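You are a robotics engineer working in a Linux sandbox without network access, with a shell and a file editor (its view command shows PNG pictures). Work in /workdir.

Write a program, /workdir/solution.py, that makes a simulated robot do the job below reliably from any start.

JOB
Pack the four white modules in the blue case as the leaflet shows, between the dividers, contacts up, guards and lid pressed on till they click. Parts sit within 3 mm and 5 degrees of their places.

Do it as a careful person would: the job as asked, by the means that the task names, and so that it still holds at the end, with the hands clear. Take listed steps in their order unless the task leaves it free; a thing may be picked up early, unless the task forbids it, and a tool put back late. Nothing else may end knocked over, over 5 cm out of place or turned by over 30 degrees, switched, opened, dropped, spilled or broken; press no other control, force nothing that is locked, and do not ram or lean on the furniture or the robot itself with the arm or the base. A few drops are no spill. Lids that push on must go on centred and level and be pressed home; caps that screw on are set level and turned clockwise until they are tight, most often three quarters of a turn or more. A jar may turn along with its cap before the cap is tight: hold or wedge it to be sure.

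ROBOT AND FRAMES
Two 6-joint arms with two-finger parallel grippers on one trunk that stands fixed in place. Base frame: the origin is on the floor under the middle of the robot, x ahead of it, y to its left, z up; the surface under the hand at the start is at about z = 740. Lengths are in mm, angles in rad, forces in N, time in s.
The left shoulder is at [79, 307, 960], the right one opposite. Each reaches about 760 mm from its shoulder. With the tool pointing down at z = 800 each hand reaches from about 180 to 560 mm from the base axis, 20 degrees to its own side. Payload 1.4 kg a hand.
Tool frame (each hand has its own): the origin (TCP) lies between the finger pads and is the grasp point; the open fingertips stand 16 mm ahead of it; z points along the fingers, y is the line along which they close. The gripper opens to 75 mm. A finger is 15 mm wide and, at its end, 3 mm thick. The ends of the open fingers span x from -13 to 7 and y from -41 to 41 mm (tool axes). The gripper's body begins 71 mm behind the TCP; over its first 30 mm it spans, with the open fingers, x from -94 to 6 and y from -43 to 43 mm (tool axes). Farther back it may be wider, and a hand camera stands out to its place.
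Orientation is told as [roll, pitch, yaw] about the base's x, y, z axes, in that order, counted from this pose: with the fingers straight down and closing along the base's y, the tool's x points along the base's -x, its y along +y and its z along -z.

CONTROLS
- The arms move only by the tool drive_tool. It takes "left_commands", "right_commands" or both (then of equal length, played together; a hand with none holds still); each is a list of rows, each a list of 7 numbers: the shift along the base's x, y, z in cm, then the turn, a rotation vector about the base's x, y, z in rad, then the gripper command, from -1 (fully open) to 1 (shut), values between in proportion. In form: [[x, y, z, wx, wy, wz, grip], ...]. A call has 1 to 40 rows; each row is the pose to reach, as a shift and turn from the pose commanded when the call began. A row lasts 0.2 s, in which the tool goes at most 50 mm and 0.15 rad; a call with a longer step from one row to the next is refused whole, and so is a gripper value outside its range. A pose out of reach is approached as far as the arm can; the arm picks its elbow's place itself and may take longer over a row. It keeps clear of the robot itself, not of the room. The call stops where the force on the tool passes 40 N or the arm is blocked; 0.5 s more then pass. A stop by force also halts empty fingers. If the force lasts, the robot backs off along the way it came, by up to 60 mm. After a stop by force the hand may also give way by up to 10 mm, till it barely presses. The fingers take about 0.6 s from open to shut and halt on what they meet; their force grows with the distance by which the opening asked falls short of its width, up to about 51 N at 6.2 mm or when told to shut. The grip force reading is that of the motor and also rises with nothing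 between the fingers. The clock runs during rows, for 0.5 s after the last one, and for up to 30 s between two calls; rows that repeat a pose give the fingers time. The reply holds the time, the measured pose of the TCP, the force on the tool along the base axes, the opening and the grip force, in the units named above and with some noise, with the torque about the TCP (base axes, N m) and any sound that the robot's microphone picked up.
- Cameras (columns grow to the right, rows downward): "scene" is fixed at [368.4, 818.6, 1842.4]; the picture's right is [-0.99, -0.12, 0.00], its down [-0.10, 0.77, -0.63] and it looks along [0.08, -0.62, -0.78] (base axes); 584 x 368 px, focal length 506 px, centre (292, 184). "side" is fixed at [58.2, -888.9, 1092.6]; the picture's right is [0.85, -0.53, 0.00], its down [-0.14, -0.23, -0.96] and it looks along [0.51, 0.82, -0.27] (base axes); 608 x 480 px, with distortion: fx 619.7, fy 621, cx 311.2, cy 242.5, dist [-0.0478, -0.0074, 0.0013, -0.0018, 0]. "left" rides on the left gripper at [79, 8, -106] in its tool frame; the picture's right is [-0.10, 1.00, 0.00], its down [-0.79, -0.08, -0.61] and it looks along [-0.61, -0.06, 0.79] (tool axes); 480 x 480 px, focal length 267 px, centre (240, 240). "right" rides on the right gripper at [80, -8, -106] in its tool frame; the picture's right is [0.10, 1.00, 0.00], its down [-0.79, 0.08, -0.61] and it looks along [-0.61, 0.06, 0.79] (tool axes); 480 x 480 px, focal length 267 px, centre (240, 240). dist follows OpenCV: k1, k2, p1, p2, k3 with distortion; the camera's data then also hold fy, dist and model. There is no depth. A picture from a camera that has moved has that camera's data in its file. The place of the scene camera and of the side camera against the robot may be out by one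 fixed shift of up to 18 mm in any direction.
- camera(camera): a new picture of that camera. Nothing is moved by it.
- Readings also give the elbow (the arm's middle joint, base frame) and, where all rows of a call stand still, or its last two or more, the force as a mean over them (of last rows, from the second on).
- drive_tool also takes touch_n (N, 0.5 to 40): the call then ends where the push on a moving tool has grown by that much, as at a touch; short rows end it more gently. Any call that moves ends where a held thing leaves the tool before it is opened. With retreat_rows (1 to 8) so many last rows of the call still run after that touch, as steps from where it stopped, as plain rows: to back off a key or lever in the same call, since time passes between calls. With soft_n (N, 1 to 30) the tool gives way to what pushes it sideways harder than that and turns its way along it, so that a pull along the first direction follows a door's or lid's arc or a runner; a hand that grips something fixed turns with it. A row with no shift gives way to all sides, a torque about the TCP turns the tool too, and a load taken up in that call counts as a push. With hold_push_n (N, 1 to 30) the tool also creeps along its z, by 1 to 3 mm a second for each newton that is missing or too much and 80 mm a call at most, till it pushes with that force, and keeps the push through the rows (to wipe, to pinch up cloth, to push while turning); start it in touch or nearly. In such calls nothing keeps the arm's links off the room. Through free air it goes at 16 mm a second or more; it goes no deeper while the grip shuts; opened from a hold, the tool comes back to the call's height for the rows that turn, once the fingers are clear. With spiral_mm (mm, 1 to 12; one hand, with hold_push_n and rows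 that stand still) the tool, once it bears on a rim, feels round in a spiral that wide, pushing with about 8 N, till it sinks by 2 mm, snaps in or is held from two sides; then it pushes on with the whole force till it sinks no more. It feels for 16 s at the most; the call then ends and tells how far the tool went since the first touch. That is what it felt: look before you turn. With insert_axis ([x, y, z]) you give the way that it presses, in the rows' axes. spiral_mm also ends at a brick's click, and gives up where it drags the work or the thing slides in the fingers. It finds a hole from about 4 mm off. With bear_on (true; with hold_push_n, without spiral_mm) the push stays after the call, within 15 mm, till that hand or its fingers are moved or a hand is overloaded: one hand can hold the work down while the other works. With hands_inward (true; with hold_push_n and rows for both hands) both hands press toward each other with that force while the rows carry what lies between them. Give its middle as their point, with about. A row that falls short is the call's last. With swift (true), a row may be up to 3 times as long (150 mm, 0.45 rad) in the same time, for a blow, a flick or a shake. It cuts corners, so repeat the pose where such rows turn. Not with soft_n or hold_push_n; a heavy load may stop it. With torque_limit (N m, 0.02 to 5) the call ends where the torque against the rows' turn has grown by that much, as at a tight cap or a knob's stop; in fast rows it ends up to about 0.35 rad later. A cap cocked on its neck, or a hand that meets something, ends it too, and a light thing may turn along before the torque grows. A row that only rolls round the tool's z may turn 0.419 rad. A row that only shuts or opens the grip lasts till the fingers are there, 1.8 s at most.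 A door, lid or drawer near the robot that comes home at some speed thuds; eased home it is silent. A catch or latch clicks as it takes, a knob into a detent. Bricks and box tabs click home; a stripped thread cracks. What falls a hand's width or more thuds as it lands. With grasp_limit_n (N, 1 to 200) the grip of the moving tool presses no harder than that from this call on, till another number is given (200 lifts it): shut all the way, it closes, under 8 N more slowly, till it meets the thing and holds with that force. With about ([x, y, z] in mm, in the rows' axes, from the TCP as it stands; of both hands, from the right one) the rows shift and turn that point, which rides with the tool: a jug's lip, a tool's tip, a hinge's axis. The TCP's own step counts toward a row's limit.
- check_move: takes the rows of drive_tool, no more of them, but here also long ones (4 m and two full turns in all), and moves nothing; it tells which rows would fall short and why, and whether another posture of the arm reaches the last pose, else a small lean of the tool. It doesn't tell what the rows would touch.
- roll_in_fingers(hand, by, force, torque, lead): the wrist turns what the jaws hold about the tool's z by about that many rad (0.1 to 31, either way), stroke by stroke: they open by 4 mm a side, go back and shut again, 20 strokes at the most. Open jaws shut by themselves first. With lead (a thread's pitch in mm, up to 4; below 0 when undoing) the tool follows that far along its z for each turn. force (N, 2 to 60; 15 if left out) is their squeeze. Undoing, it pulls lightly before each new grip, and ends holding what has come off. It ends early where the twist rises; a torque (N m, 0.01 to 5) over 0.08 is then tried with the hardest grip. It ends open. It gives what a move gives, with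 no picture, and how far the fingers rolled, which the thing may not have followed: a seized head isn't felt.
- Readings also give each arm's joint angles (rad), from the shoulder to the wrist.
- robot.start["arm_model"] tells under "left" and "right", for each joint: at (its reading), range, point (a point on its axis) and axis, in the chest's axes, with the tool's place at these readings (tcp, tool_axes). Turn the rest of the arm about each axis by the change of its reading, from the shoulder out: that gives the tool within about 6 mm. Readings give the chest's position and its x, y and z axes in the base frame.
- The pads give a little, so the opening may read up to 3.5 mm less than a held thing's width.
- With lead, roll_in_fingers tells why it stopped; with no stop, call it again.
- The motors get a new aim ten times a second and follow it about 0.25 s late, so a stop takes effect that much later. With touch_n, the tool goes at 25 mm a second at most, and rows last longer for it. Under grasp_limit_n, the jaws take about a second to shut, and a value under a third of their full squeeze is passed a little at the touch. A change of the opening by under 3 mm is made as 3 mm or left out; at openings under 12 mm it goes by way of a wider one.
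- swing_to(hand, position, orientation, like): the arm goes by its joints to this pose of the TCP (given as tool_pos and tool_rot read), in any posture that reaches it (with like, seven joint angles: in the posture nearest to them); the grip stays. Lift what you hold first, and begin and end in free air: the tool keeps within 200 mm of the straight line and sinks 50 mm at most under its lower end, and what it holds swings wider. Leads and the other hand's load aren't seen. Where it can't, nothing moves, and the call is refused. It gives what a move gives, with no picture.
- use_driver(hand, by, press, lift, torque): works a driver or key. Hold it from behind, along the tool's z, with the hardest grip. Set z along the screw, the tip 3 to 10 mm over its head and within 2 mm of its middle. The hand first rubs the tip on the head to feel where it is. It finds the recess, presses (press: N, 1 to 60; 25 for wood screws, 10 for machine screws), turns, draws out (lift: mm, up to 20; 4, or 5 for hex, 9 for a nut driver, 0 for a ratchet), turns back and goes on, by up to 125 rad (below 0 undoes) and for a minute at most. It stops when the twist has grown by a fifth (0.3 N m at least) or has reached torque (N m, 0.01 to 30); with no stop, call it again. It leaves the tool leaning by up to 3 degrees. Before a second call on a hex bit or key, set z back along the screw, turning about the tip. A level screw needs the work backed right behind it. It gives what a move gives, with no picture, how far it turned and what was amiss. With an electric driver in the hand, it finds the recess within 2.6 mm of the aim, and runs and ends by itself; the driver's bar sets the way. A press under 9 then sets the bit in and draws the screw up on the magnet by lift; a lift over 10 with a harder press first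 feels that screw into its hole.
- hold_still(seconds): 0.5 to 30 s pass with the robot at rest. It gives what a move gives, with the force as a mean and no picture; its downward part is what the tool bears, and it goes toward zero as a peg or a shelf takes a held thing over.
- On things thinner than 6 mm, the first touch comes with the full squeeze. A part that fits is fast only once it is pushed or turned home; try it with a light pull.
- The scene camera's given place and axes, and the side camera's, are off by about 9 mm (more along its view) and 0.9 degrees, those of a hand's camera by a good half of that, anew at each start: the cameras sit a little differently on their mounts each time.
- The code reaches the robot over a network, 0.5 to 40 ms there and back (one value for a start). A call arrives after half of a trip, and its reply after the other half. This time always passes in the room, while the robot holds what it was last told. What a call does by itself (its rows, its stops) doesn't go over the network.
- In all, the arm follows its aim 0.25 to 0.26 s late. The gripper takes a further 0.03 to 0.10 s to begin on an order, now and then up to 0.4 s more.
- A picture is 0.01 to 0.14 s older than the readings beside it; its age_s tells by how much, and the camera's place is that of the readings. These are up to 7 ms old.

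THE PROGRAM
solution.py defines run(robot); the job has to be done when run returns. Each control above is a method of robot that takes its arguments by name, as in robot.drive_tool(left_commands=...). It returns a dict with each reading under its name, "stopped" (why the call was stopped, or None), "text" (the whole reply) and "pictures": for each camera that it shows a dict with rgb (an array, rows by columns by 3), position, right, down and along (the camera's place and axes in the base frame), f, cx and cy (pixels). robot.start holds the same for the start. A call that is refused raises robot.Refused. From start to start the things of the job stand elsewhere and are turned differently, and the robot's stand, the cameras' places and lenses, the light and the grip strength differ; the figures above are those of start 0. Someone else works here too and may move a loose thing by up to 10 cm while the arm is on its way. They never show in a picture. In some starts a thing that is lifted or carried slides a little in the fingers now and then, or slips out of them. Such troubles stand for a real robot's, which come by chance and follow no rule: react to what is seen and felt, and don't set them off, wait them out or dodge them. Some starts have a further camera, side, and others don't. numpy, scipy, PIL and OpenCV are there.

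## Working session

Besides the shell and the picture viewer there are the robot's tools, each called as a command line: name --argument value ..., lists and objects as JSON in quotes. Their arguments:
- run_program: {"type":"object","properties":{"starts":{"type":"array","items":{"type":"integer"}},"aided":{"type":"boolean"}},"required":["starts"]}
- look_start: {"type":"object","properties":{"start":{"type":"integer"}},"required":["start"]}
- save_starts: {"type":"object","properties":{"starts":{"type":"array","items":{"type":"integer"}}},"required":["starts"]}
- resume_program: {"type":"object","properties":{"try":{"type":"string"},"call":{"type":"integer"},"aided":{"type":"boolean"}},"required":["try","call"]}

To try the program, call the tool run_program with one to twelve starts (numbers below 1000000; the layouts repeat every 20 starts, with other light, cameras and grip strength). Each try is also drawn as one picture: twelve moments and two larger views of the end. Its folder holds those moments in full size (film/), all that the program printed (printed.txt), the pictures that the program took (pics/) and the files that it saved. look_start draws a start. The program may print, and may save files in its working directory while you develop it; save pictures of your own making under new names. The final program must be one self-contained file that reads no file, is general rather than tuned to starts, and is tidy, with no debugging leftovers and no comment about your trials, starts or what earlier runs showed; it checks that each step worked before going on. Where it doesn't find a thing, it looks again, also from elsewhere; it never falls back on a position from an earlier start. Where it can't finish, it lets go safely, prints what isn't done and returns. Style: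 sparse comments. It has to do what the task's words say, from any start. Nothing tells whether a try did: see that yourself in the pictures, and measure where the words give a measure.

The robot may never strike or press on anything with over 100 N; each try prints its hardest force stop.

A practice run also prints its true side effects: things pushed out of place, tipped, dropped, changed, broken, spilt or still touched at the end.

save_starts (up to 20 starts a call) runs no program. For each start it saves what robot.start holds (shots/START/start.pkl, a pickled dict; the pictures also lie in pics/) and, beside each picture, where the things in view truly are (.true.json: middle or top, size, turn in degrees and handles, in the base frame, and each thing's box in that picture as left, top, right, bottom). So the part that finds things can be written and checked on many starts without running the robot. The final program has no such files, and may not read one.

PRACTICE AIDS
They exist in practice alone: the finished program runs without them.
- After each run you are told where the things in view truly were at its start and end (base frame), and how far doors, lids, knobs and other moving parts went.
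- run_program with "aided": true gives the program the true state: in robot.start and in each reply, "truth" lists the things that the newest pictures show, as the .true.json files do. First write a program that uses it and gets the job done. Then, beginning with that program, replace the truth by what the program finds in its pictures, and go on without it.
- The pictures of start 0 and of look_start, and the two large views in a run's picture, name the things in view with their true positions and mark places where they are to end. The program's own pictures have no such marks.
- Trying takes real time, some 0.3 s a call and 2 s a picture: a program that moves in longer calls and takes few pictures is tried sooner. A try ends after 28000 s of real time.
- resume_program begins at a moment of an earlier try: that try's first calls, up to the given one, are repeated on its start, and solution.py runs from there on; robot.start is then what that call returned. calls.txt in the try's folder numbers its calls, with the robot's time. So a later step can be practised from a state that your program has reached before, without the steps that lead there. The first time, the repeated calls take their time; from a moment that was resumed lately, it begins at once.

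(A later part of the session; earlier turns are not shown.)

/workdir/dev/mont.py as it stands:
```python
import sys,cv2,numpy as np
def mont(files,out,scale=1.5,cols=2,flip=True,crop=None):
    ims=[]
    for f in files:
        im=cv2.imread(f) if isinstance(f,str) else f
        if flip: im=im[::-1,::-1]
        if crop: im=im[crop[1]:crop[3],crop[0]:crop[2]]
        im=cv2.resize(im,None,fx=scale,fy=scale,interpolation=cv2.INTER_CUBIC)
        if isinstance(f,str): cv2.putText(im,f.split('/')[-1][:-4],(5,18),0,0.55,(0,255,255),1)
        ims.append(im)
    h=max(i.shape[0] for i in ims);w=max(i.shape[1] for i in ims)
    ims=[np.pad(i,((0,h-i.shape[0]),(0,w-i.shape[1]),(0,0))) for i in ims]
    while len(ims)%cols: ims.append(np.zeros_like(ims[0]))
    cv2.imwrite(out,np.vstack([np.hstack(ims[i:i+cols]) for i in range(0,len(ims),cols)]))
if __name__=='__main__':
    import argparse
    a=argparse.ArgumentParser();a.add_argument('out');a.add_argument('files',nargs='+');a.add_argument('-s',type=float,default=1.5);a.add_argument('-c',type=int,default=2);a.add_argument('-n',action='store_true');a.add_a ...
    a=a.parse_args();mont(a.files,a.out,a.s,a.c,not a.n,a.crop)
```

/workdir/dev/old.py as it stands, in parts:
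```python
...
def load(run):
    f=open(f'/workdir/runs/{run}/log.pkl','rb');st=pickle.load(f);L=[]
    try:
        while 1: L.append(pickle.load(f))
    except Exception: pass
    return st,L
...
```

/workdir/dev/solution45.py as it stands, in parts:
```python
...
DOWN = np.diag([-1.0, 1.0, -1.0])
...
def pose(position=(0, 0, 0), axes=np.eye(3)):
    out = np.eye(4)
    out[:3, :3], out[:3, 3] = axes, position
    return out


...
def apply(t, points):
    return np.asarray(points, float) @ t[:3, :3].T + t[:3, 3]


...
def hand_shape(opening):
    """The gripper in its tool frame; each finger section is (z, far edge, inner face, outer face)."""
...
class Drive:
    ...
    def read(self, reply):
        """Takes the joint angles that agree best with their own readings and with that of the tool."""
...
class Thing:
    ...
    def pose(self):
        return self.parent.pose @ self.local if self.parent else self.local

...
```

```bash
cd /workdir && cat src/f_hand.py && cat src/d_arm.py
```

```text
SAFE = TABLE + 95
LINK = 50
SHOULDER = np.eye(6)[1]
STIFFNESS = np.array([80, 80, 80, 10, 10, 10]) * 1e3
HAND_BALLS = np.array([(-44, 0, -88, 75), (-48, 0, -150, 55), (97, 0, -125, 36), (-15, 0, -35, 55), (0, 0, 0, 42)])


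def tool_pose(position, yaw=0.0, lean=0.0):
    return pose(position, turn((0, 0, yaw)) @ turn((0, -lean, 0)) @ DOWN)


def grip_for(opening):
    return float(np.clip(1 - opening / 37.5, -1, 1))


def gap(balls, others):
    """Least room between two sets of balls; the arms' links have to keep further apart than the rest."""
    room = norm(balls[:, None, :3] - others[:, :3], axis=2) - balls[:, None, 3] - others[:, 3]
    return (room - 75 * np.outer(balls[:, 3] == LINK, others[:, 3] == LINK)).min()


class Hand(Arm):
    """An arm's moves, with whatever it holds."""

    def __init__(self, robot, side, filter_):
        super().__init__(robot, side, filter_)
        self.held, self.safe = None, SAFE
        self.home = self.linkage.solve(tool_pose((250, 1.2 * self.linkage.base[1], 960)))

    def holds(self):
        width = self.held.plan.width
        return max(width - 4, 0.4 * width) < self.width < width + 11

    def cargo(self):
        return apply(self.held.local, self.held.shape.box) if self.held else np.zeros((1, 3))

    def lowest(self, q):
        return apply(self.tool(q), np.vstack([hand_shape(75).corners, self.cargo()]))[:, 2].min()

    def balls(self, q):
        tool, joints, _ = self.linkage.chain(q + self.bias(q))
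        links = np.vstack([np.linspace(joints[k], joints[k + 1], 5) for k in (1, 2, 3)])
        centres = np.vstack([links, apply(tool, HAND_BALLS[:, :3]), apply(tool, self.cargo())])
        return np.c_[centres, np.r_[np.full(len(links), LINK), HAND_BALLS[:, 3], np.full(len(self.cargo()), 10)]]

    def lever(self, q):
        """Drop of the tool for each radian of the shoulder."""
        return -self.linkage.slopes(q, self.linkage.chain(q)[0][:3, 3])[2, 1]

    def upward(self, q, height):
        """Joint poses straight up from q; where the reach ends, the shoulder alone lifts on."""
        tool, path, count = self.tool(q), [q], max(1, int(np.ceil(height / 10)))
        for k in range(1, count + 1):
            step = self.solve(above(tool, height * k / count), -0.03)
            path.append(path[-1] - SHOULDER * height / count / self.lever(path[-1]) if step is None else step)
        return path

    def on_arc(self, tool, height):
        """The pose from which the shoulder alone lowers the tool by that height to this one."""
        q = self.reach(tool)
        return self.tool(q - SHOULDER * height / self.lever(q))

    def reach(self, tool):
        q = self.solve(tool)
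        if q is None:
            raise Mishap(f'the {self.side} arm cannot reach its aim')
        return q

    def raised(self, q):
        for _ in range(2):
            q = q - SHOULDER * max(0, self.safe - self.lowest(q)) / self.lever(q)
        return q

    def route(self, goal):
        """Up, across at a safe height and down."""
        safe = self.safe
        up, down = (self.upward(q, safe - self.lowest(q)) if self.lowest(q) < safe - 3 else [q] for q in (self.q, goal))
        span = down[-1] - up[-1]
        count = int(np.ceil(np.abs(span * (1, 1, 1, 0.7, 0.7, 0.7)).max() / (0.05 if self.held else 0.07))) + 1
        shares = (1 - np.cos(np.pi * np.arange(1, count + 1) / count)) / 2
        return up[1:] + [self.raised(up[-1] + share * span) for share in shares] + down[-2::-1]

    def follow(self, path, free=True):
        # A grip or a release that was cut short must not carry anything off.
        if self.grip == 1 and not self.held:
            self.open_to(self.width + 16)
        super().follow(path, free)

    def travel(self, goal):
        path = self.route(goal)
        self.make_room(path)
        self.follow(path)

    def clear_of(self, path):
        """Whether the other arm can take this path past this one."""
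        balls = self.balls(self.q)
        return all(gap(self.other.balls(q), balls) >= self.berth for q in path)

    def make_room(self, path):
        other = self.other
        if np.abs(other.q - other.home).max() > 0.2 and not other.clear_of(path):
            other.follow(other.route(other.home))

    def go(self, tool, height=0, free=True):
        """To a tool pose or so far over it: in a line if that is near, else over everything."""
        goal = self.upward(self.reach(tool), height)[-1]
        tool = self.tool(goal)
        shift = tool[:3, 3] - self.pose[:3, 3]
        if norm(shift[:2]) > 30 or norm(turn_vector(tool[:3, :3] @ self.pose[:3, :3].T)) > 0.25:
            return self.travel(goal)
        path = np.linspace(self.q, goal, int(norm(shift) / 8) + 3)[1:]
        places = np.linspace(self.pose[:3, 3], tool[:3, 3], len(path) + 1)[1:]
        line = [self.solve(pose(place, self.tool(q)[:3, :3])) for place, q in zip(places, path)]
        self.follow([q for q in line[:-1] if q is not None] + [goal], free=free)

    def rise(self, height):
        self.follow(self.upward(self.q, height)[1:], free=False)

    def open_to(self, opening):
        self.play([self.command] * 2, grip=grip_for(opening))

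    def close(self, force):
        for _ in range(4):
            before = self.width
            self.play([self.command] * 2, grip=1.0, grasp_limit_n=force)
            if abs(self.width - before) < 1:
                return

    def align(self, aim, point, tolerance, clear=-9.0):
        """Nudges the wrist till the shoulder's arc leads a point of the tool down to where the aim has it."""
        joints, rest = [1, 3, 4, 5], self.lead(self.q, np.zeros(6))
        for _ in range(7):
            here, lever = apply(self.pose, point), self.lever(self.q)
            slopes = self.linkage.slopes(self.q + self.bias(self.q), here)[[0, 1, 2, 5]][:, joints]
            error = np.r_[apply(aim, point) - here, turn_vector(aim[:3, :3] @ self.pose[:3, :3].T)[2]]
            change = np.zeros(6)
            change[joints] = np.linalg.solve(slopes, error)
            if change[1] * lever < clear:
                change = SHOULDER * (change[1] - (clear + 2) / lever)
            else:
                change *= np.abs(change) * (0, 0, 0, 280, 200, 100) > tolerance
            if not change.any():
                return
            self.nudge(np.clip(change, -0.03, 0.03), rest)
            rest = self.command

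    def sink(self, height, point, force=3.0):
        """Lowers a point of the tool by the shoulder alone; False if it meets more than that force."""
        command = np.where(SHOULDER, self.lead(self.q, SHOULDER) - 0.008, self.lead(self.q, np.zeros(6)))
        for _ in range(8):
            short, lever = apply(self.pose, point)[2] - height, self.lever(self.q)
            room = force * lever / STIFFNESS[1] + self.lead(self.q, SHOULDER)[1] - command[1]
            if short < 0.6 or room < 0.002:
                break
            steps = np.linspace(command, command + SHOULDER * min(max(short / lever, 0.003), room), 3)
            command = steps[-1]
            self.play(steps)
        return apply(self.pose, point)[2] - height < 1.5

    def level(self, height, point):
        rest = self.lead(self.q, np.zeros(6))
        for _ in range(5):
            over = apply(self.pose, point)[2] - height
            if abs(over) < 0.8:
                return
            self.nudge(SHOULDER * over / self.lever(self.q), rest)

    def flex(self, q, force, point):
        """How far the joints give when a point of the tool exerts this force."""
        return force @ self.linkage.slopes(q, apply(self.linkage.chain(q)[0], point))[:3] / STIFFNESS

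    def bear(self, q, ways, force, point):
        command = self.lead(q, ways) + self.flex(q, force, point)
        self.play([*np.linspace(self.command, command, 4)[1:], command])

    def push(self, force, point):
        self.bear(self.q, np.array([0, 1, 1, 0, 0, 0]), np.array([0, 0, -force]), point)

    def feed(self, tool, height, point, forces, tolerance=0.8):
        """Moves straight up or down to that height over a tool pose, trying the next force wherever it sticks."""
        base, level, forces = self.solve(tool, -0.06), apply(tool, point)[2], list(forces)
        way = np.sign(level + height - apply(self.pose, point)[2])
        while base is not None:
            now = apply(self.pose, point)[2] - level
            if way * (height - now) < tolerance or not forces:
                return way * (height - now) < tolerance
            step = min(way * (height - now), 14)
            here, there = (self.upward(base, now + way * part)[-1] for part in (0, step))
            self.bear(there, np.sign(there - here) * (np.abs(there - here) > 2e-4 * step), forces[0], point)
            if way * (apply(self.pose, point)[2] - level - now) < 0.5 * step:
                forces.pop(0)
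        return False

    def pinch(self, height):
        """Takes a plate lightly with the fingertips at this height, or higher if it stands much askew between them."""
        for opening in (14, 17.5, 15, 18.5, 16, None):
            self.level(height, TIP)
            self.relax()
            self.close(12)
            askew = self.width > 6.2
            if not opening or self.squeeze < 17 and not askew and abs(apply(self.pose, TIP)[2] - height) < 2:
                return
            height += askew
            self.open_to(opening)

    def tug(self, force):
        """Pulls briefly with this force at the fingertips, and tells how far they rose."""
        before, turning = self.pose[2, 3], force @ self.linkage.slopes(self.q, apply(self.pose, TIP))[:3]
        full = self.lead(self.q, np.sign(turning) * (np.abs(turning) > 100)) + self.flex(self.q, force, TIP)
        half = (full + self.lead(self.q, np.zeros(6))) / 2
        try:
            self.play([half, full, full, half])
        except Mishap:
            with contextlib.suppress(Mishap):
                self.anchor()
        return self.pose[2, 3] - before

    def draw_out(self, force):
        """Eases a plate up its slot. Tilted fingers cant it: a light grip and a little push aside let it slide."""
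        closing, start, push, lift = self.pose[:3, 1], self.pose[2, 3], 0, 3.0
        aside = closing * (1, 1, 0) * np.clip(10 * closing[2], -1, 1)
        for height in (10, 14, 18, 22):
            while self.pose[2, 3] < start + height:
                if lift > 6 or not self.holds():
                    return False
                # The push is kept just short of what frees the plate, or the hand would spring away with it.
                rose = self.tug(push * aside + (0, 0, lift))
                note('tug', push, lift, rose, self.width)
                push = push + 0.25 if rose < 1 else max(0, push - 0.25 * min(rose, 4))
                if push > 3:
                    push, lift = 0, lift + 0.75
            self.relax()
            # The gripper skips a small change of its order, so the squeeze is raised in steps.
            for step in (25, 40, force):
                if self.squeeze < 45:
                    self.close(step)
            while self.pose[2, 3] < start + 22:
                if self.tug(np.array([0, 0, 4.0])) < 2.5:
                    break
            else:
                return True
            self.relax()
            self.close(12)
            push = 0
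        return False

    def relax(self):
        self.play(np.linspace(self.command, self.lead(self.q, np.zeros(6)), 4)[1:])
JOINTS = [0, 1, 3, 4, 5, 6]
MASSES = np.array([1.5, 1.0, 0.5, 0.4, 0.8])
USUAL_LOAD = np.array([0, 10, 5, 0, 0, 0])
LAG = np.array([5, 24, 11, 16, 16, 14]) * 1e-3
STRETCHED = 0.85  # With a straighter elbow the joints stray from what a tool pose asks of them.
BACKLASH = np.array([2.0, 0.5, 0.5, 1.0, 2.0, 1.2]) * 1e-3


class Linkage:
    """Geometry of one arm, set out with all joints at zero."""

    def __init__(self, start, side):
        model, hand = start['arm_model'][side], 1 if side == 'left' else -1
        self.limits = np.array(model['range'])[JOINTS] + (0.07, -0.07)
        self.limits[2, 0] = 0.5
        self.base = np.round(np.add(start['chest position'], model['point'][0]))
        outline = np.cumsum([0, 41 + 20j, 264, 245 - 60j, 74, 0])
        self.points = self.base + np.c_[outline.imag, np.zeros(6), outline.real]
        self.axes = np.array([(0, 0, -hand), (0, 1, 0), (0, 1, 0), (0, 1, 0), (-hand, 0, 0), (0, 1, 0)], float)
        self.wrist = np.array([-44, 0, -166.3])
        self.tip = pose(self.points[5], turn((hand * np.pi / 2, 0, 0))) @ pose(-self.wrist)
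        self.shoulder, self.links = self.base[2] + outline[1], np.diff(outline[1:5])

    def chain(self, q):
        """Tool pose, and each joint's point and axis."""
        t, points, axes = np.eye(4), [], []
        for point, axis, angle in zip(self.points, self.axes, q):
            points.append(apply(t, point))
            axes.append(t[:3, :3] @ axis)
            r = turn(axis * angle)
            t = t @ pose(point - r @ point, r)
        return t @ self.tip, np.array(points), np.array(axes)

    def allows(self, q, margin=0.0):
        return (q > self.limits[:, 0] + margin).all() and (q < self.limits[:, 1] - margin).all()

    def solve(self, tool, margin=0.0):
        """Joint angles for a tool pose, elbow up; None where it is out of reach."""
        wrist = apply(tool, self.wrist) - (self.base[0], self.base[1], 0)
        heading = np.arctan2(wrist[1], wrist[0])
        axes = turn((0, 0, -heading)) @ tool[:3, :3]
        pitch = np.arctan2(axes[0, 2], axes[2, 2]) % (2 * np.pi)
        upper, fore, last = self.links
        span = wrist[2] + 1j * np.hypot(*wrist[:2]) - self.shoulder - last * np.exp(1j * pitch)
        cos = (abs(span) ** 2 - abs(upper) ** 2 - abs(fore) ** 2) / (2 * abs(upper) * abs(fore))
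        if abs(cos) > 1:
            return None
        elbow = np.arccos(cos) - np.angle(fore / upper)
        shoulder = np.angle(span / (upper + fore * np.exp(1j * elbow)))
        swing = np.arccos(np.clip(axes[1, 2] * self.tip[1, 2], -1, 1))
        rest = (turn((0, pitch, 0)) @ turn(self.axes[4] * swing)).T @ axes @ self.tip[:3, :3].T
        roll = np.arctan2(rest[0, 2], rest[0, 0]) * self.axes[5, 1]
        q = np.array([heading * self.axes[0, 2], shoulder, elbow, pitch - shoulder - elbow, swing, roll])
        return q if self.allows(q, margin) else None

    def slopes(self, q, point):
        """Motion of a point that rides with the tool, and the tool's turn, for each joint."""
        _, points, axes = self.chain(q)
        return np.vstack([np.cross(axes, point - points).T, axes.T])

    def load(self, q):
        """Torque of the arm's own weight about each joint, N m."""
        tool, points, axes = self.chain(q)
        centres = np.vstack([(points[1:3] + points[2:4]) / 2, points[3:5], apply(tool, (-30, 0, -100))])
        borne = np.triu(np.ones((6, 5)), -1) * MASSES
        levers = borne @ centres - borne.sum(1)[:, None] * points
        return 9.81e-3 * (levers[:, 0] * axes[:, 1] - levers[:, 1] * axes[:, 0])


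class Drive:
    """Moves an arm by its joints, and learns how far each of them trails its command."""

    def __init__(self, robot, side):
        self.robot, self.side, self.linkage = robot, side, Linkage(robot.start, side)
        self.grip, self.slack, self.adrift, self.clicks = -1.0, np.zeros(6), True, 0
        self.other, self.berth = None, 10
        self.q = np.array(robot.start[side + '_joint angles'])[JOINTS]
        self.read(robot.start)
        self.command = self.q.copy()
        self.trail = np.c_[np.zeros(6), LAG, np.zeros(6), np.zeros(6)]
        self.doubt = np.array([np.diag(np.array([0.004, 0.3 * lag, 0.001, 0.001]) ** 2) for lag in LAG])
        self.kick = np.zeros((6, 2))

    def read(self, reply):
        """Takes the joint angles that agree best with their own readings and with that of the tool."""
        side = self.side
        q = np.array(reply[side + '_joint angles'])[JOINTS]
        tool, scale = self.linkage.chain(q)[0], np.repeat([0.12, 1e-3], 3)
        axes = Rotation.from_euler('xyz', reply[side + '_tool_rot']).as_matrix() @ DOWN
        error = np.r_[reply[side + '_tool_pos'] - tool[:3, 3], turn_vector(axes @ tool[:3, :3].T)] / scale
        slopes = self.linkage.slopes(q, tool[:3, 3]) / scale[:, None]
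        q = q + np.linalg.solve(slopes.T @ slopes + np.eye(6) / 3e-4 ** 2, slopes.T @ error)
        self.slack = np.clip(self.slack - (q - self.q), -BACKLASH, BACKLASH)
        self.q, self.width, self.squeeze = q, reply[side + '_gripper_width'], reply[side + '_finger_force']

    def call(self, control, **details):
        try:
            reply = getattr(self.robot, control)(**details)
        except self.robot.Refused as refusal:
            self.adrift = True
            raise Mishap(f'a move of the {self.side} arm was refused') from refusal
        self.read(reply)
        self.other.read(reply)
        self.clicks += len(re.findall('snap|click', ' '.join(re.findall('heard.*', reply['text']))))
        if 'meet the other arm' in reply['text']:
            self.berth = self.other.berth = min(self.berth + 20, 50)
        if reply['stopped'] or 'out of reach' in reply['text']:
            self.command, self.adrift = self.q.copy(), True
            self.other.adrift |= bool(reply['stopped'])
            raise Mishap(f'the {self.side} arm did not get to its aim')

    def features(self, q, ways):
        load = self.linkage.load(q) - USUAL_LOAD
        return np.c_[np.ones(6), ways, load, ways * load * (0, 1, 1, 0, 0, 0)]

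    def lead(self, q, ways):
        """Command that leaves the joints at q when they arrive moving these ways (0: at rest)."""
        return q + (self.features(q, ways) * self.trail).sum(1)

    def anchor(self):
        """Commands the present pose outright, so that the steps which follow start from a known command."""
        self.command, self.adrift = self.q.copy(), False
        tool = self.linkage.chain(self.command)[0]
        angles = Rotation.from_matrix(tool[:3, :3] @ DOWN).as_euler('xyz')
        self.call('swing_to', hand=self.side, position=tool[:3, 3].tolist(), orientation=angles.tolist(),
                  like=np.insert(self.command, 2, 0).tolist())

    def play(self, commands, grip=None, **options):
        self.grip = self.grip if grip is None else grip
        rows, pending = [(self.command, self.linkage.chain(self.command)[0])], list(commands)
        while pending:
            (before, last), tool = rows[-1], self.linkage.chain(pending[0])[0]
            step = untwist(inv(last) @ tool)
            excess = max(norm(step[:3]) / 46, norm(step[3:]) / 0.14, np.abs(pending[0] - before).max() / 0.14)
            if excess > 1:
                pending.insert(0, before + (pending[0] - before) / np.ceil(excess))
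            else:
                rows.append((pending.pop(0), tool))
        origin = rows.pop(0)[1]
        for first in range(0, len(rows), 40):
            part = [[*((t[:3, 3] - origin[:3, 3]) / 10).tolist(), *turn_vector(t[:3, :3] @ origin[:3, :3].T).tolist(),
                     float(self.grip)] for _, t in rows[first:first + 40]]
            self.command, origin = rows[first + len(part) - 1]
            self.call('drive_tool', **{self.side + '_commands': part}, **options)

    def follow(self, path, free=True):
        """Runs through joint poses; in free air the landing refines what is known of the friction."""
        path = np.array([self.q, *path])
        steps = np.diff(path, axis=0)
        ways, run, commands = np.zeros(6), np.zeros(6), []
        for k, step in enumerate(steps):
            ahead = path[min(k + 3, len(steps))] - path[k]
            now = np.where(np.abs(ahead) > 0.002, np.sign(np.where(np.abs(step) > 0.002, step, ahead)), ways)
            if (now != ways).any():
                commands.append(self.lead(path[k], now))
            run = np.where(now == ways, run, 0) + np.abs(step)
            ways = now
            commands.append(self.lead(path[k + 1], ways))
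        self.play(commands + commands[-1:])
        if free and not self.adrift and self.q[2] > STRETCHED:
            features = self.features(self.q, ways)
            surprise = self.command - self.lead(self.q, ways)
            self.doubt[:, 0, 0] += (0.001 * np.minimum(np.abs(steps).sum(), 1)) ** 2
            for j in np.flatnonzero((run > 0.015) & ((self.q - path[0]) * ways > 0.005) & (np.abs(surprise) < 0.04)):
                gain = self.doubt[j] @ features[j] / (features[j] @ self.doubt[j] @ features[j] + 0.002 ** 2)
                self.trail[j] += gain * surprise[j]
                self.doubt[j] -= np.outer(gain, features[j] @ self.doubt[j])

    def nudge(self, change, rest):
        """Small steps of single joints: a short pulse beyond their friction. The others keep their rest."""
        ways, before = np.sign(change), self.q
        rest = np.where(ways, self.lead(before, np.zeros(6)), rest)
        rows, sides = np.arange(6), (ways > 0).astype(int)
        friction = self.lead(before, ways) - self.lead(before, np.zeros(6))
        self.play([rest, rest + 1.25 * friction + ways * self.kick[rows, sides] + 1.4 * change, rest + change])
        short = np.abs(change) - (self.q - before) * ways
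        self.kick[rows, sides] += np.where(ways, np.clip(1.2 * short, -0.25 * LAG, 0.3 * LAG), 0)
        self.kick = np.clip(self.kick, -0.7 * LAG[:, None], 2.5 * LAG[:, None])
```

```bash
cd /workdir && cat dev/build.py dev/ed.py dev/err.py; cat dev/lib.py | head -80; cat dev/old.py; ls runs | tail -30
```

```text
import sys,glob
parts=[open(f).read().strip('\n') for f in sorted(glob.glob('/workdir/src/*.py'))]
if len(sys.argv)>1: parts+=[open(f'/workdir/dev/{n}').read() for n in sys.argv[1].split(',')]
else: parts=['\n'.join(l for l in p.split('\n') if not l.strip().startswith('note(')) for p in parts]
open('/workdir/solution.py','w').write('\n\n\n'.join(parts).rstrip('\n')+'\n')
def sub(f,a,b):
    f='/workdir/src/'+f if '/' not in f else f
    s=open(f).read();assert s.count(a)==1,(f,a,s.count(a));open(f,'w').write(s.replace(a,b))
def between(f,a,b,new):
    f='/workdir/src/'+f if '/' not in f else f
    s=open(f).read();i=s.index(a);j=s.index(b,i) if b else len(s);open(f,'w').write(s[:i]+new+s[j:])
import numpy as np
def report(D):
    aim=np.array([(0,14.4)]*2+[(0,0)]+[(49.5,33.2)]*8+[(0,0)]);M=[]
    for s,d in D.items():
        d=np.array(d,float);z=((d[1:,0]-d[0,0])+1j*(d[1:,1]-d[0,1]))*np.exp(-1j*np.radians(d[0,2]));A=aim[:len(z)]
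        e=np.hypot(abs(z.real)-A[:,0],abs(z.imag)-A[:,1]);a=abs((d[1:,2]-d[0,2]+45)%90-45);M.append(d[4:8,:2].mean(0)-d[0,:2])
        print(s,'worst mm %.1f'%e.max(),'deg',a.max(),'module shift',M[-1])
    print('mean',np.mean(M,0))
import glob,pickle,sys,time,os
sys.path.insert(0,'/workdir/dev')
for f in sorted(glob.glob('/workdir/src/*.py')): exec(compile(open(f).read(),f,'exec'))
np.set_printoptions(precision=1,suppress=True,linewidth=170)
from mont import mont
from layouts import layout
def draw(view,fits,scale=2):
    im=cv2.resize(view.rgb.astype(np.uint8)[:,:,::-1],None,fx=scale,fy=scale,interpolation=cv2.INTER_CUBIC)
    im=np.clip(255*(im/255.)**.75,0,255).astype(np.uint8)
    for f in fits:
        px=view.project(apply(f.pose,f.edges.points));off=f.edges.residuals(f.pose,f.found)[0]
        for p,w,o in zip(px,f.weight,off):
            col=(0,255,0) if w>0 and abs(o)<.5 else (0,255,255) if w>0 and abs(o)<1 else (255,0,255) if w>0 else (0,0,255)
            cv2.circle(im,tuple(np.round(((p+.5)*scale-.5)*8).astype(int)),6,col,-1,cv2.LINE_AA,3)
    return im[::-1,::-1].copy()
def label(fits): return ' '.join('%s%d/%d'%(f.shape.name[:2],f.hits,f.expected) for f in fits if f.expected)
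def picture(view,fits,text,scale=1.1,crop=None):
    im=draw(view,fits,scale)
    if crop: im=im[int(crop[1]*scale):int(crop[3]*scale),int(crop[0]*scale):int(crop[2]*scale)].copy()
    cv2.putText(im,text,(5,18),0,.45,(0,255,255));return im
# snapshots of a run's own code at each picture; world_at() rebuilds them with the present code
import copy
def own(run):
    src=open(f'/workdir/runs/{run}/solution.py').read();ns={};os.chdir('/workdir/view')
    exec(compile(src[:src.index('_run=run')].replace("del FITS[:-60]","del FITS[:-400]"),run,'exec'),ns);return ns
def load(run):
    f=open(f'/workdir/runs/{run}/log.pkl','rb');st=pickle.load(f);L=[]
    try:
        while 1: L.append(pickle.load(f))
    except Exception: pass
    return st,L
class End(BaseException): pass
class Play:
    Refused=KeyError
    def __init__(s,run,LOG,upto=10**9): s.start,s.L=load(run);s.upto=min(upto,len(s.L));s.LOG=LOG
    def __getattr__(s,name):
        def call(**k):
            if len(s.LOG)>=s.upto: raise End
            n,k0,e=s.L[len(s.LOG)]
            if n!=name or ('camera' in k and k!=k0) or set(k)!=set(k0): print('DIVERGED at',len(s.LOG),n,name);raise End
            s.LOG.append(name);e=dict(e)
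            if 'pictures' in e: e['pictures']={c:{**p,'rgb':cv2.imdecode(p['rgb'],1)} for c,p in e['pictures'].items()}
            return e
        return call
def state_of(J):
    T=J.things;ref=lambda p:None if p is None else T.index(p) if p in T else p.side
    return copy.deepcopy(dict(doubt=J.filter.doubt,front=J.front,things=[(ref(t.parent),t.local,t.known,t.sightings) for t in T],
        hands=[{**{k:getattr(h,k) for k in('q','errors','slack','width','seen_at')},'cam':h.camera.local,'held':ref(h.held)} for h in J.hands]))
def snaps(run):
    p=f'/workdir/runs/{run}/snaps.pkl'
    if os.path.exists(p.replace('snaps','states')):
        f=open(p.replace('snaps','states'),'rb');S={}
        try:
            while 1: c,side,s=pickle.load(f);d=np.zeros((STATES,STATES));n=len(s['doubt']);d[:n,:n]=s['doubt'];s['doubt']=d;S[c]=(side,s)
        except EOFError: return S
    if not os.path.exists(p):
        ns=own(run);S={};old=ns['World'].snap
        def snap(s,h):
            v=old(s,h);S[len(ns['LOG'])]=(h.side,state_of(s));return v
        ns['World'].snap=snap
        try: ns['Job'](Play(run,ns['LOG'])).work()
        except (End,Exception) as e: pass
        pickle.dump(S,open(p,'wb'))
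    return pickle.load(open(p,'rb'))
_C={}
def world_at(run,call):
    if run not in _C: _C[run]=(*load(run),snaps(run))
    st,L,S=_C[run];call=max(c for c in S if c<=call);side,s=S[call];s=copy.deepcopy(s)
    class R: start=st
    J=Job(R);H={h.side:h for h in J.hands};ref=lambda r:None if r is None else H[r] if r in H else J.things[r]
    J.filter.doubt=s['doubt'];J.front=s['front']
    for t,(p,l,k,n) in zip(J.things,s['things']): t.parent,t.local,t.known,t.sightings=ref(p),l,k,n
    for t,k in zip(J.things,s.get('shapes',[])): t.shape=[*NEXT,t.shape][k]
    for h,d in zip(J.hands,s['hands']):
        h.camera.local=d.pop('cam');h.held=ref(d.pop('held'));h.__dict__.update(d)
    p=L[call-1][2]['pictures'][side];view=View({**p,'rgb':cv2.imdecode(p['rgb'],1)},H[side].camera.pose);view.hand=H[side];view.call=call
    return J,view
044_start247
044_start248
044_start249
044_start250
044_start251
044_start252
044_start253
044_start254
044_start255
045_start256
045_start257
045_start258
045_start259
045_start260
045_start261
045_start262
045_start263
045_start264
045_start265
045_start266
045_start267
046_start244
046_start249
046_start251
046_start254
046_start256
046_start259
046_start261
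046_start262
046_start264
```

```bash
cd /workdir && cp dev/solution44.py solution.py && cat dev/x5.py && grep -n "body" runs/046_start251/printed.txt | head -3; tail -40 runs/046_start251/printed.txt; sed -n 110,140p runs/046_start251/calls.txt
```

```text
import pickle,sys,numpy as np
np.set_printoptions(precision=2,suppress=True,linewidth=200)
run,a,b=sys.argv[1],int(sys.argv[2]),int(sys.argv[3]);side=sys.argv[4] if len(sys.argv)>4 else 'right'
f=open(f'runs/{run}/log.pkl','rb');pickle.load(f);n=0
while n<b:
    name,k,e=pickle.load(f);n+=1
    if n<a or name=='camera': continue
    rows=k.get('right_commands') or k.get('left_commands')
    print(n,name,'R' if 'right_commands' in k else 'L' if 'left_commands' in k else k.get('hand'),len(rows) if rows else '',np.array(rows[-1]) if rows else '',{x:y for x,y in k.items() if 'comm' not in x and x in('grasp_limit_n',)})
    print('    ',np.array(e[side+'_tool_pos']),'F',np.array(e[side+'_force']),'w',e[side+'_gripper_width'],'sq',e[side+'_finger_force'],e['stopped'],[l for l in e['text'].split('\n') if 'heard' in l])
k 1
Stopped: the right arm did not get to its aim. Not packed: 2 x long divider, 1 x cross divider, 4 x module, 4 x guard, 1 x lid
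110 195.2 s drive_tool
111 196.3 s drive_tool
112 197.5 s drive_tool
113 198.6 s drive_tool
114 199.8 s drive_tool
115 200.9 s drive_tool
116 202.6 s drive_tool
117 202.7 s camera
118 209.8 s drive_tool
119 209.8 s camera
120 213.1 s drive_tool
121 213.2 s camera
122 215.8 s drive_tool
123 215.9 s camera
124 221.7 s drive_tool
125 221.7 s camera
126 223.8 s drive_tool
127 223.8 s camera
128 225.5 s drive_tool
129 230.7 s drive_tool
130 232.2 s drive_tool
131 233.0 s swing_to
132 237.2 s drive_tool
133 241.8 s drive_tool
134 241.8 s camera
135 243.9 s drive_tool
136 244.0 s camera
137 245.6 s drive_tool
138 246.9 s drive_tool
139 248.5 s drive_tool
140 249.3 s swing_to
```

```bash
cd /workdir && cat src/g_world.py src/b_shapes.py src/a_math.py
```

```text
Hint = collections.namedtuple('Hint', 'pose information pull')


class World:
    """The things of the job and what the hand cameras tell about them."""

    def __init__(self, robot):
        self.robot, self.filter = robot, Filter()
        self.hands = self.left, self.right = [Hand(robot, side, self.filter) for side in ('left', 'right')]
        self.left.other, self.right.other = self.right, self.left
        shapes = [CASE, LID, RACK, CROSS, LONG, LONG] + [MODULE] * 4 + [GUARD] * 4
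        self.things = [Thing(self.filter, shape) for shape in shapes]
        self.case, self.lid, self.rack = self.things[:3]
        self.front, self.ends, self.surveyed = None, [0, 0], False
        for divider, (_, local) in zip(self.things[3:6], RACK_SLOTS):
            divider.put(self.rack, local, np.array([2, 0.3, 0.3, 0.02, 0.003, 0.005]))

    def known(self, but=()):
        return [thing for thing in self.things if thing.root.known and thing not in but]

    def family(self, root):
        return [thing for thing in self.things if thing.root is root]

    def remoteness(self, place):
        return min(norm(place - hand.linkage.base[:2]) for hand in self.hands)

    def lose(self, thing):
        thing.put(None, flat_pose(*thing.pose[:2, 3], yaw_of(thing.pose)), LYING)
        thing.known = False

    def snap(self, hand):
        for each in self.hands:
            each.age()
        view = View(self.robot.camera(camera=hand.side)['pictures'][hand.side], hand.camera.pose)
        view.hand = hand
        return view

    def scene(self, view, but=()):
        """Shapes in the camera's frame."""
        view.camera = view.hand.camera.pose
        items = [(hand_shape(round(hand.width)), hand.pose) for hand in self.hands]
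        items += [(thing.shape, thing.pose) for thing in self.known(but)]
        return [(shape, inv(view.camera) @ t) for shape, t in items]

    def fit(self, view, things, widen):
        guesses, slopes, floors = zip(*(self.filter.relate(view.hand.camera, thing) for thing in things))
        doubt, slopes = 2 * self.filter.doubt, np.vstack(slopes)
        for thing in things:
            doubt[thing.slots, thing.slots] += (thing.stray * (widen if thing.root is thing else 1)) ** 2
        items = [(thing.shape, guess) for thing, guess in zip(things, guesses)]
        return fit_together(view, items, slopes @ doubt @ slopes.T + block_diag(*floors), self.scene(view, things))

    def measure(self, view, roots, least=0.6):
        """Fits these things and all that they hold. For each: True if it is there, False if not, None if hidden."""
        things, best = [thing for root in roots for thing in self.family(root)], -1
        for widen in (1, 4):
            trial = self.fit(view, things, widen)
            if share(trial) > best:
                fits, best, stretch = dict(zip(things, trial)), share(trial), widen
            groups = {root: [fits[thing] for thing in self.family(root)] for root in roots}
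            if all(share(group) > 0.75 or sum(fit.expected for fit in group) < 20 for group in groups.values()):
                break
        verdicts, camera = {}, view.hand.camera
        moved = [thing for thing, fit in fits.items() if self.filter.surprise(camera, thing, fit) > 22]
        for thing, fit in fits.items():
            group, body = groups[thing.root], fits[thing.root]
            support = max(share(group), share([body]) * (body.expected >= 40))
            # The long edges of a thing that was pushed lengthwise still fit.
            needed = max(least, 0.7) if thing.root in moved and thing.root.parent is None else least
            if thing.root is not thing:
                group, support = [fit], min(support, share([fit]))
            verdicts[thing] = bool(support >= needed) if sum(each.expected for each in group) >= 20 else None
            thing.fit = fit
        good = [thing for thing, fit in fits.items() if verdicts[thing] and share([fit]) > 0.5]
        for root in {thing.root for thing in good if thing in moved}:
            root.loosen(2 * stretch * root.stray)
        for thing in sorted(good, key=lambda thing: -fits[thing].hits):
            if self.filter.surprise(camera, thing, fits[thing]) < 40:
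                self.filter.update(camera, thing, fits[thing])
                thing.sightings += 1
        return verdicts

    def find_fingers(self, hand, views):
        fit = TipFit(views, inv(hand.camera.local), hand.width)
        if fit.found:
            self.filter.update(hand.camera, hand, fit)
        return fit.found

    def find_front(self, view):
        """The bench's near edge, where its green ends."""
        grid = np.stack(np.meshgrid(np.arange(120, 450, 3.0), np.arange(-200, 200, 10.0), TABLE), -1)[:, :, 0]
        pixels = view.project(apply(inv(view.hand.camera.pose), grid))
        seen = view.inside(pixels)
        green = ((view.likeness(view.sample(pixels), GREEN) > 0.4) & seen).sum(0) > 0.4 * seen.sum(0)
        edges = np.flatnonzero(green[1:] & ~green[:-1] & (seen.sum(0)[:-1] > 12))
        if len(edges):
            self.front = grid[0, edges[0] + 1, 0]

    def find_ends(self, view):
        """How far the bench's green is seen to reach to either side."""
        grid = np.stack(np.meshgrid(np.arange(250, 560, 5.0), np.arange(-800, 800, 5.0), TABLE), -1)[:, :, 0]
        pixels = view.project(apply(inv(view.camera), grid))
        green = (view.likeness(view.sample(pixels), GREEN) > 0.4) & view.inside(pixels)
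        _, labels, stats, _ = cv2.connectedComponentsWithStats(green.astype(np.uint8))
        if green.sum() > 500:
            rows = grid[(labels == 1 + stats[1:, 4].argmax()).sum(1) > 20, 0, 1]
            self.ends = [rows.min(initial=self.ends[0]), rows.max(initial=self.ends[1])]

    def shows_contacts(self, view, thing, z):
        """Whether a module's face at this height is darker in the middle than at its ends; None if in doubt."""
        t = inv(view.camera) @ thing.pose @ thing.shape.stance
        points = apply(t, [(x, y, z) for y in range(-9, 10, 3) for x in range(-38, 39)])
        pixels = view.project(points)
        if (abs(t[:3, 2] @ points[38]) < 0.25 * norm(points[38]) or not view.inside(pixels).all()
                or (trace(self.scene(view), view.rays(pixels))[0] < points[:, 2] - 2).any()):
            return None
        blue = view.sample(pixels.reshape(7, -1, 2))[..., 2].mean(0)
        middle, ends = blue[15:-15].mean(), (blue[:9].mean(), blue[-9:].mean())
        note('contacts', z, middle / min(ends), middle / max(ends), abs(t[:3, 2] @ points[38]) / norm(points[38]))
        return True if middle < 0.94 * min(ends) else False if middle > 0.975 * max(ends) else None

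    def check_contacts(self, view, thing):
        """Turns the model of a module over if its contacts are on the opposite face."""
        top, bottom = (self.shows_contacts(view, thing, z) for z in (MODULE.height, 0))
        if share([thing.fit]) > 0.75 and (top is False or bottom):
            note('FLIP')
            thing.shape = {MODULE: ON_TOP, ON_TOP: MODULE}.get(thing.shape, thing.shape)
            thing.put(None, thing.pose @ HALF_TURN, SHIFTED)

    def guesses(self, view, thing):
        """Likely shapes and poses of a missing thing. A module that has gone astray may have fallen over."""
        known = self.scene(view)
        if thing.shape.name != MODULE.name or not self.surveyed:
            whole = Shape(thing.shape.name, [(apply(inv(thing.pose) @ part.pose, corners), colour)
                                             for part in self.family(thing) for corners, colour in part.shape.solids])
            return ((thing.shape, t) for t in Finder(view, whole, known).guesses())
        doubt, rated = np.diag([6, 6, 4, 0.015, 0.015, 0.06]) ** 2, []
        for shape in MODULE, ON_SIDE, ON_END:
            for t in Finder(view, shape, known).guesses():
                fit, = fit_together(view, [(shape, inv(view.camera) @ t)], doubt, known)
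                note('stance', [MODULE, ON_SIDE, ON_END].index(shape), t[:2, 3], fit.hits, fit.expected)
                rated.append((fit.hits / (fit.expected + 10), shape, t))
        return [(shape, t) for rating, shape, t in sorted(rated, key=lambda item: -item[0]) if rating > 0.78]

    def study(self, view, shapes=(CASE, RACK, LID, GUARD, MODULE)):
        """Checks the things that lie on the bench, and looks for those whose place is not known."""
        names = [shape.name for shape in shapes]
        loose = [thing for thing in self.things if thing.shape.name in names and thing.parent is None]
        if any(thing.known for thing in loose):
            verdicts = self.measure(view, [thing for thing in loose if thing.known])
            for thing in loose:
                thing.known = thing.known and (verdicts[thing] is not False or thing is self.rack)
        for name in names:
            missing = [thing for thing in loose if thing.shape.name == name and not thing.known]
            for shape, t in self.guesses(view, missing[0]) if missing else ():
                thing = min(missing, key=lambda thing: norm(thing.pose[:3, 3] - t[:3, 3]))
                thing.shape = shape
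                if self.adopt(view, thing, t):
                    missing.remove(thing)
                if not missing:
                    break
        for thing in loose:
            if thing.known and (thing.shape in NEXT or thing.shape is MODULE and thing.plan):
                self.check_contacts(view, thing)

    def adopt(self, view, thing, t):
        """Takes a thing to lie at this pose if its edges bear that out."""
        camera, before = view.hand.camera, thing.local
        if thing is not self.rack and abs(wrap(yaw_of(t) - yaw_of(before))) > np.pi / 2:
            t = t @ HALF_TURN
        thing.put(None, t, LYING)
        self.filter.update(camera, thing, Hint(inv(camera.pose) @ t, np.diag([0.04, 0.04, 0, 0, 0, 400]), np.zeros(6)))
        thing.sightings = 0
        if not self.measure(view, [thing], least=0.77)[thing]:
            thing.local, thing.known = before, False
        return thing.known
GREEN, BLUE, RED, YELLOW, WHITE, GREY, BLACK, BROWN, HAND = range(9)


def box(x, y, z):
    """Corners of a box; a single number stands for a span about zero."""
    spans = [(-s, s) if np.isscalar(s) else s for s in (x, y, z)]
    return np.array(list(itertools.product(*spans)), float)


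def both(solids, axis):
    flip = np.where(np.arange(3) == axis, -1, 1)
    return solids + [(corners * flip, colour) for corners, colour in solids]


class Shape:
    """Convex solids of one colour each, with points spread along their edges."""

    def __init__(self, name, solids, spacing=2.5, stance=np.eye(4)):
        faces, points, tangents = [], [], []
        for corners, _ in solids:
            planes = ConvexHull(corners).equations
            planes = planes[np.unique(planes.round(4) + 0.0, axis=0, return_index=True)[1]]
            faces.append(planes)
            on = np.abs(corners @ planes[:, :3].T + planes[:, 3]) < 1e-3
            for i, j in itertools.combinations(range(len(corners)), 2):
                edge = corners[j] - corners[i]
                length = norm(edge)
                if (on[i] & on[j]).sum() > 1 and length > 2.9:
                    count = max(1, int((length - 1.5) / spacing))
                    places = 0.5 + (np.arange(count) - (count - 1) / 2) * spacing / length
                    points.extend(corners[i] + places[:, None] * edge)
                    tangents.extend([edge / length] * count)
        most = max(map(len, faces))
        self.name, self.solids, self.stance = name, solids, stance
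        self.planes = np.array([np.vstack([f] + [f[:1]] * (most - len(f))) for f in faces], np.float32)
        self.colours = np.array([colour for _, colour in solids])
        self.corners = np.vstack([corners for corners, _ in solids])
        depth = np.einsum('spk,nk->nsp', self.planes[..., :3], points) + self.planes[..., 3]
        exposed = (depth.max(2) > -0.1).all(1)
        self.points, self.tangents = np.array(points)[exposed], np.array(tangents)[exposed]
        low, high = self.corners.min(0), self.corners.max(0)
        self.centre, self.half, self.height = (low + high) / 2, (high - low) / 2, high[2]
        self.box = box(*zip(low, high))
        self.radius = norm(self.corners - self.centre, axis=1).max()

    def tipped(self, vector):
        """The shape turned onto another face; its stance is the pose that this one then has."""
        stance = pose((0, 0, np.abs(turn(vector)[2]) @ self.half), turn(vector)) @ pose(-self.centre)
        return Shape(self.name, [(apply(stance, corners), colour) for corners, colour in self.solids], stance=stance)

    def cast(self, origin, rays):
        """Depth, colour and surface normal where rays from one origin first meet the shape."""
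        depth, colour, normal = np.full(len(rays), np.inf), np.zeros(len(rays), int), np.zeros((len(rays), 3))
        near = np.flatnonzero(norm(np.cross(rays, self.centre - origin), axis=1) < self.radius * norm(rays, axis=1))
        if not len(near):
            return depth, colour, normal
        slope = np.einsum('spk,nk->pns', self.planes[..., :3], rays[near].astype(np.float32)) + 1e-9
        t = -(self.planes[..., :3] @ origin + self.planes[..., 3]).T[:, None].astype(np.float32) / slope
        entries = np.where(slope < 0, t, -np.inf)
        enter, leave = entries.max(0), np.where(slope > 0, t, np.inf).min(0)
        enter[(enter >= leave) | (enter < 0)] = np.inf
        solid, rows = enter.argmin(1), np.arange(len(near))
        depth[near], colour[near] = enter[rows, solid], self.colours[solid]
        normal[near] = self.planes[solid, entries[:, rows, solid].argmax(0), :3]
        return depth, colour, normal

    def distance(self, points):
        """How far points lie outside the shape's box; below zero inside."""
        beyond = np.abs(points - self.centre) - self.half
        return norm(np.maximum(beyond, 0), axis=-1) + np.minimum(beyond.max(-1), 0)


# Each shape stands on z = 0 with its long side along x.
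CASE = Shape('case', [(box(106, 53.4, (0, 3)), BLUE)] + both([
    (box(106, (50.4, 53.4), (0, 46.8)), BLUE), (box(110, (52, 57.5), (34.6, 36)), BLUE),
    (box(50, (52, 53.5), (8.6, 25.4)), YELLOW)], 1) + both([
        (box((103, 106), 53.4, (0, 46.8)), BLUE), (box((105, 110), 57.5, (34.6, 36)), BLUE),
        *((box((97.5, 104), y, (0, 46.8)), BLUE) for y in (12.4, (16.4, 51), (-51, -16.4)))], 0))
LONG = Shape('long divider', [(box(2.3, 1.55, (0, 22)), GREY)] + both([(box((2.1, 102), 1.55, (0, 44.6)), GREY)], 0))
CROSS = Shape('cross divider', [(box(49.6, 1.55, (22.2, 44.6)), YELLOW), (box(12.5, 1.55, (0, 22.4)), YELLOW)]
              + both([(box((16.55, 49.6), 1.55, (0, 22.4)), YELLOW)], 0))
MODULE = Shape('module', [(np.vstack([box(47, 14.85, (0, 63.9)), box(45.65, 16.2, (1.35, 62.55))]), WHITE)] + [
    (box((x - 2.35, x + 2.35), 7.4, (63, 64.1)), BROWN) for x in np.arange(-2, 3) * 10.1])
ON_SIDE, ON_END, ON_TOP = [MODULE.tipped(way) for way in np.radians([(90, 0, 0), (0, 90, 0), (180, 0, 0)])]
NEXT = {ON_SIDE: ON_END, ON_TOP: ON_END, ON_END: MODULE}  # The way back to upright for a fallen module.
GUARD = Shape('guard', [(box(28, 19.2, (11.2, 12.9)), RED)] + both([(box(28, (16.2, 19.2), (0, 11.5)), RED)], 1))
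LID = Shape('lid', [(box(109.5, 57, (0, 40.4)), BLUE),
                    (np.vstack([box(34.4, 7.7, (57.6, 64.1)), box(34.4, 4.8, (54.7, 67))]), BLACK)] + both([
                        (box((26, 35.4), 7.4, (39, 56)), BLACK), (box((45.7, 100.5), 23.1, (39, 40.5)), WHITE)], 0))
RACK = Shape('rack', [(box(60, 70, (0, 5.2)), GREY)] + [
    (box(39.3, (y + low, y + low + 5.85), (4, 19.8)), BLACK) for y in (-45, 0, 45) for low in (-7.9, 2.05)])
RACK_SLOTS = [(CROSS, pose((0, -45, 8))), (LONG, pose((0, 0, 8))), (LONG, pose((0, 45, 8)))]
FINGERTIP = 16.0


@functools.cache
def hand_shape(opening):
    """The gripper in its tool frame; each finger section is (z, far edge, inner face, outer face)."""
    sections = [(FINGERTIP, -6, 0, 2), (-11, -28, 0, 8), (-45, -56, 2, 22), (-71, -94, 4, 30)]
    rings = [box((far, 6.5), (opening / 2 + inner, opening / 2 + outer), (z, z))[::2]
             for z, far, inner, outer in sections]
    finger = [(np.vstack(rings[k:k + 2]), HAND) for k in range(3)]
    body = [(box((-94, 6), max(54, opening / 2 + 30), (-105, -61)), HAND), (box((-88, -12), 32, (-200, -105)), HAND),
            (box((82, 112), 24, (-140, -110)), HAND)]
    return Shape('hand', both(finger, 1) + body, spacing=5)
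"""Packs four modules in the transit case: dividers, modules, guards, lid."""
import collections
import contextlib
import functools
import itertools
import re

import cv2
import numpy as np
from scipy.linalg import block_diag
from scipy.spatial import ConvexHull
from scipy.spatial.transform import Rotation

TABLE = 740.0
DOWN = np.diag([-1.0, 1.0, -1.0])
norm = np.linalg.norm


class Mishap(Exception):
    """A step did not go as it should."""


class Lost(Mishap):
    """A thing is nowhere to be seen, or past recovering."""


def turn(vector):
    return cv2.Rodrigues(np.array(vector, float))[0]


def turn_vector(matrix):
    return Rotation.from_matrix(matrix).as_rotvec()


def pose(position=(0, 0, 0), axes=np.eye(3)):
    out = np.eye(4)
    out[:3, :3], out[:3, 3] = axes, position
    return out


def flat_pose(x, y, yaw, z=TABLE):
    return pose((x, y, z), turn((0, 0, yaw)))


def above(t, height):
    return pose((0, 0, height)) @ t


def twist(v):
    return pose(v[:3], turn(v[3:]))


def untwist(t):
    return np.r_[t[:3, 3], turn_vector(t[:3, :3])]


def inv(t):
    return pose(-t[:3, :3].T @ t[:3, 3], t[:3, :3].T)


def adjoint(t):
    axes = t[:3, :3]
    return np.block([[axes, np.cross(t[:3, 3], axes.T).T], [np.zeros((3, 3)), axes]])


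def apply(t, points):
    return np.asarray(points, float) @ t[:3, :3].T + t[:3, 3]


def yaw_of(t):
    return np.arctan2(t[1, 0], t[0, 0])


def wrap(angle, period=2 * np.pi):
    return (angle + period / 2) % period - period / 2
```

```bash
cd /workdir && cat > dev/body.py <<'EOF'
exec(open('/workdir/dev/lib.py').read());exec(open('/workdir/dev/old.py').read())
import re
# every reply in every run that mentions the robot's body, with the hand's nearest point to the trunk
for d in sorted(glob.glob('/workdir/runs/0[34]*/log.pkl')):
    run=d.split('/')[-2]
    if run<'036': continue
    st,L=load(run)
    n=0
    for i,(name,k,e) in enumerate(L):
        t=e.get('text','') if isinstance(e,dict) else str(e)
        if "robot's body" in t:
            side='left' if 'left_commands' in k else 'right'
            axes=Rotation.from_euler('xyz',e[side+'_tool_rot']).as_matrix()@DOWN
            T=pose(e[side+'_tool_pos'],axes)
            P=apply(T,hand_shape(75).points)
            j=P[:,0].argmin()
            n+=1
            if n<3: print(run,i+1,side,np.array(e[side+'_tool_pos']),np.degrees(e[side+'_tool_rot']),'near',P[j],np.degrees(e[side+'_joint angles']),re.findall("[^\n]*body[^\n]*",t)[0][:200])
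EOF
time python3 dev/body.py
```

```text
039_start233 75 right [ 304.6 -134.1  815.7] [  3.6 -31.4   9. ] near [ 135.9 -149.5  877.7] [ 36.8   2.8   0.  146.3   1.1 100.7  23.9] right hand out of reach, approached as far as the arm can: row 4 (row 4: the arm would meet the robot's body; short by 6.0 mm and 0.0 rad)
039_start233 80 right [ 304.3 -132.4  815.3] [  3.3 -31.2   9.7] near [ 135.9 -149.   877.7] [ 37.1   3.1   0.  145.9   1.3 100.8  23.6] right hand out of reach, approached as far as the arm can: row 4 (row 4: the arm would meet the robot's body; short by 4.0 mm and 0.0 rad)
039_start237 99 right [ 292.6 -213.8  838.8] [  3.3 -40.3 -30.8] near [ 127.9 -148.1  872.2] [ 35.2  -9.6   0.  152.1  15.  124.5  57.7] right hand out of reach, approached as far as the arm can: row 6 (row 6: the arm would meet the robot's body; short by 7.0 mm and 0.0 rad)
039_start237 106 right [ 292.9 -214.3  839. ] [  3.2 -40.3 -30.8] near [ 128.3 -148.4  872.2] [ 35.   -9.5   0.  152.1  14.9 124.5  57.6] right hand out of reach, approached as far as the arm can: row 6 (row 6: the arm would meet the robot's body; short by 7.0 mm and 0.0 rad)
040_start235 351 right [271.2 123.7 803.2] [-36.7  -5.4 110.8] near [111.1 136.5 951.6] [ 75.6  41.7   0.   98.9  12.4 116.4 -39.9] right hand out of reach, approached as far as the arm can: row 3 (row 3: the arm would meet the robot's body; short by 3.0 mm and 0.0 rad)
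046_start251 128 right [ 286.3 -242.7  772.8] [ -1.1 -14.   -7.9] near [ 142.6 -240.2  881.8] [ 14.7  10.9   0.  146.   10.5  96.4  22. ] right hand out of reach, approached as far as the arm can: row 4 (row 4: the arm would meet the robot's body; short by 8.0 mm and 0.0 rad)
046_start251 137 right [ 284.5 -241.9  771.7] [ -1.1 -13.5  -7.7] near [ 141.9 -240.   882.1] [ 14.8  11.2   0.  146.1  10.6  96.1  22. ] right hand out of reach, approached as far as the arm can: row 4 (row 4: the arm would meet the robot's body; short by 7.0 mm and 0.0 rad)
real	0m5.365s
user	0m2.531s
sys	0m1.535s
```

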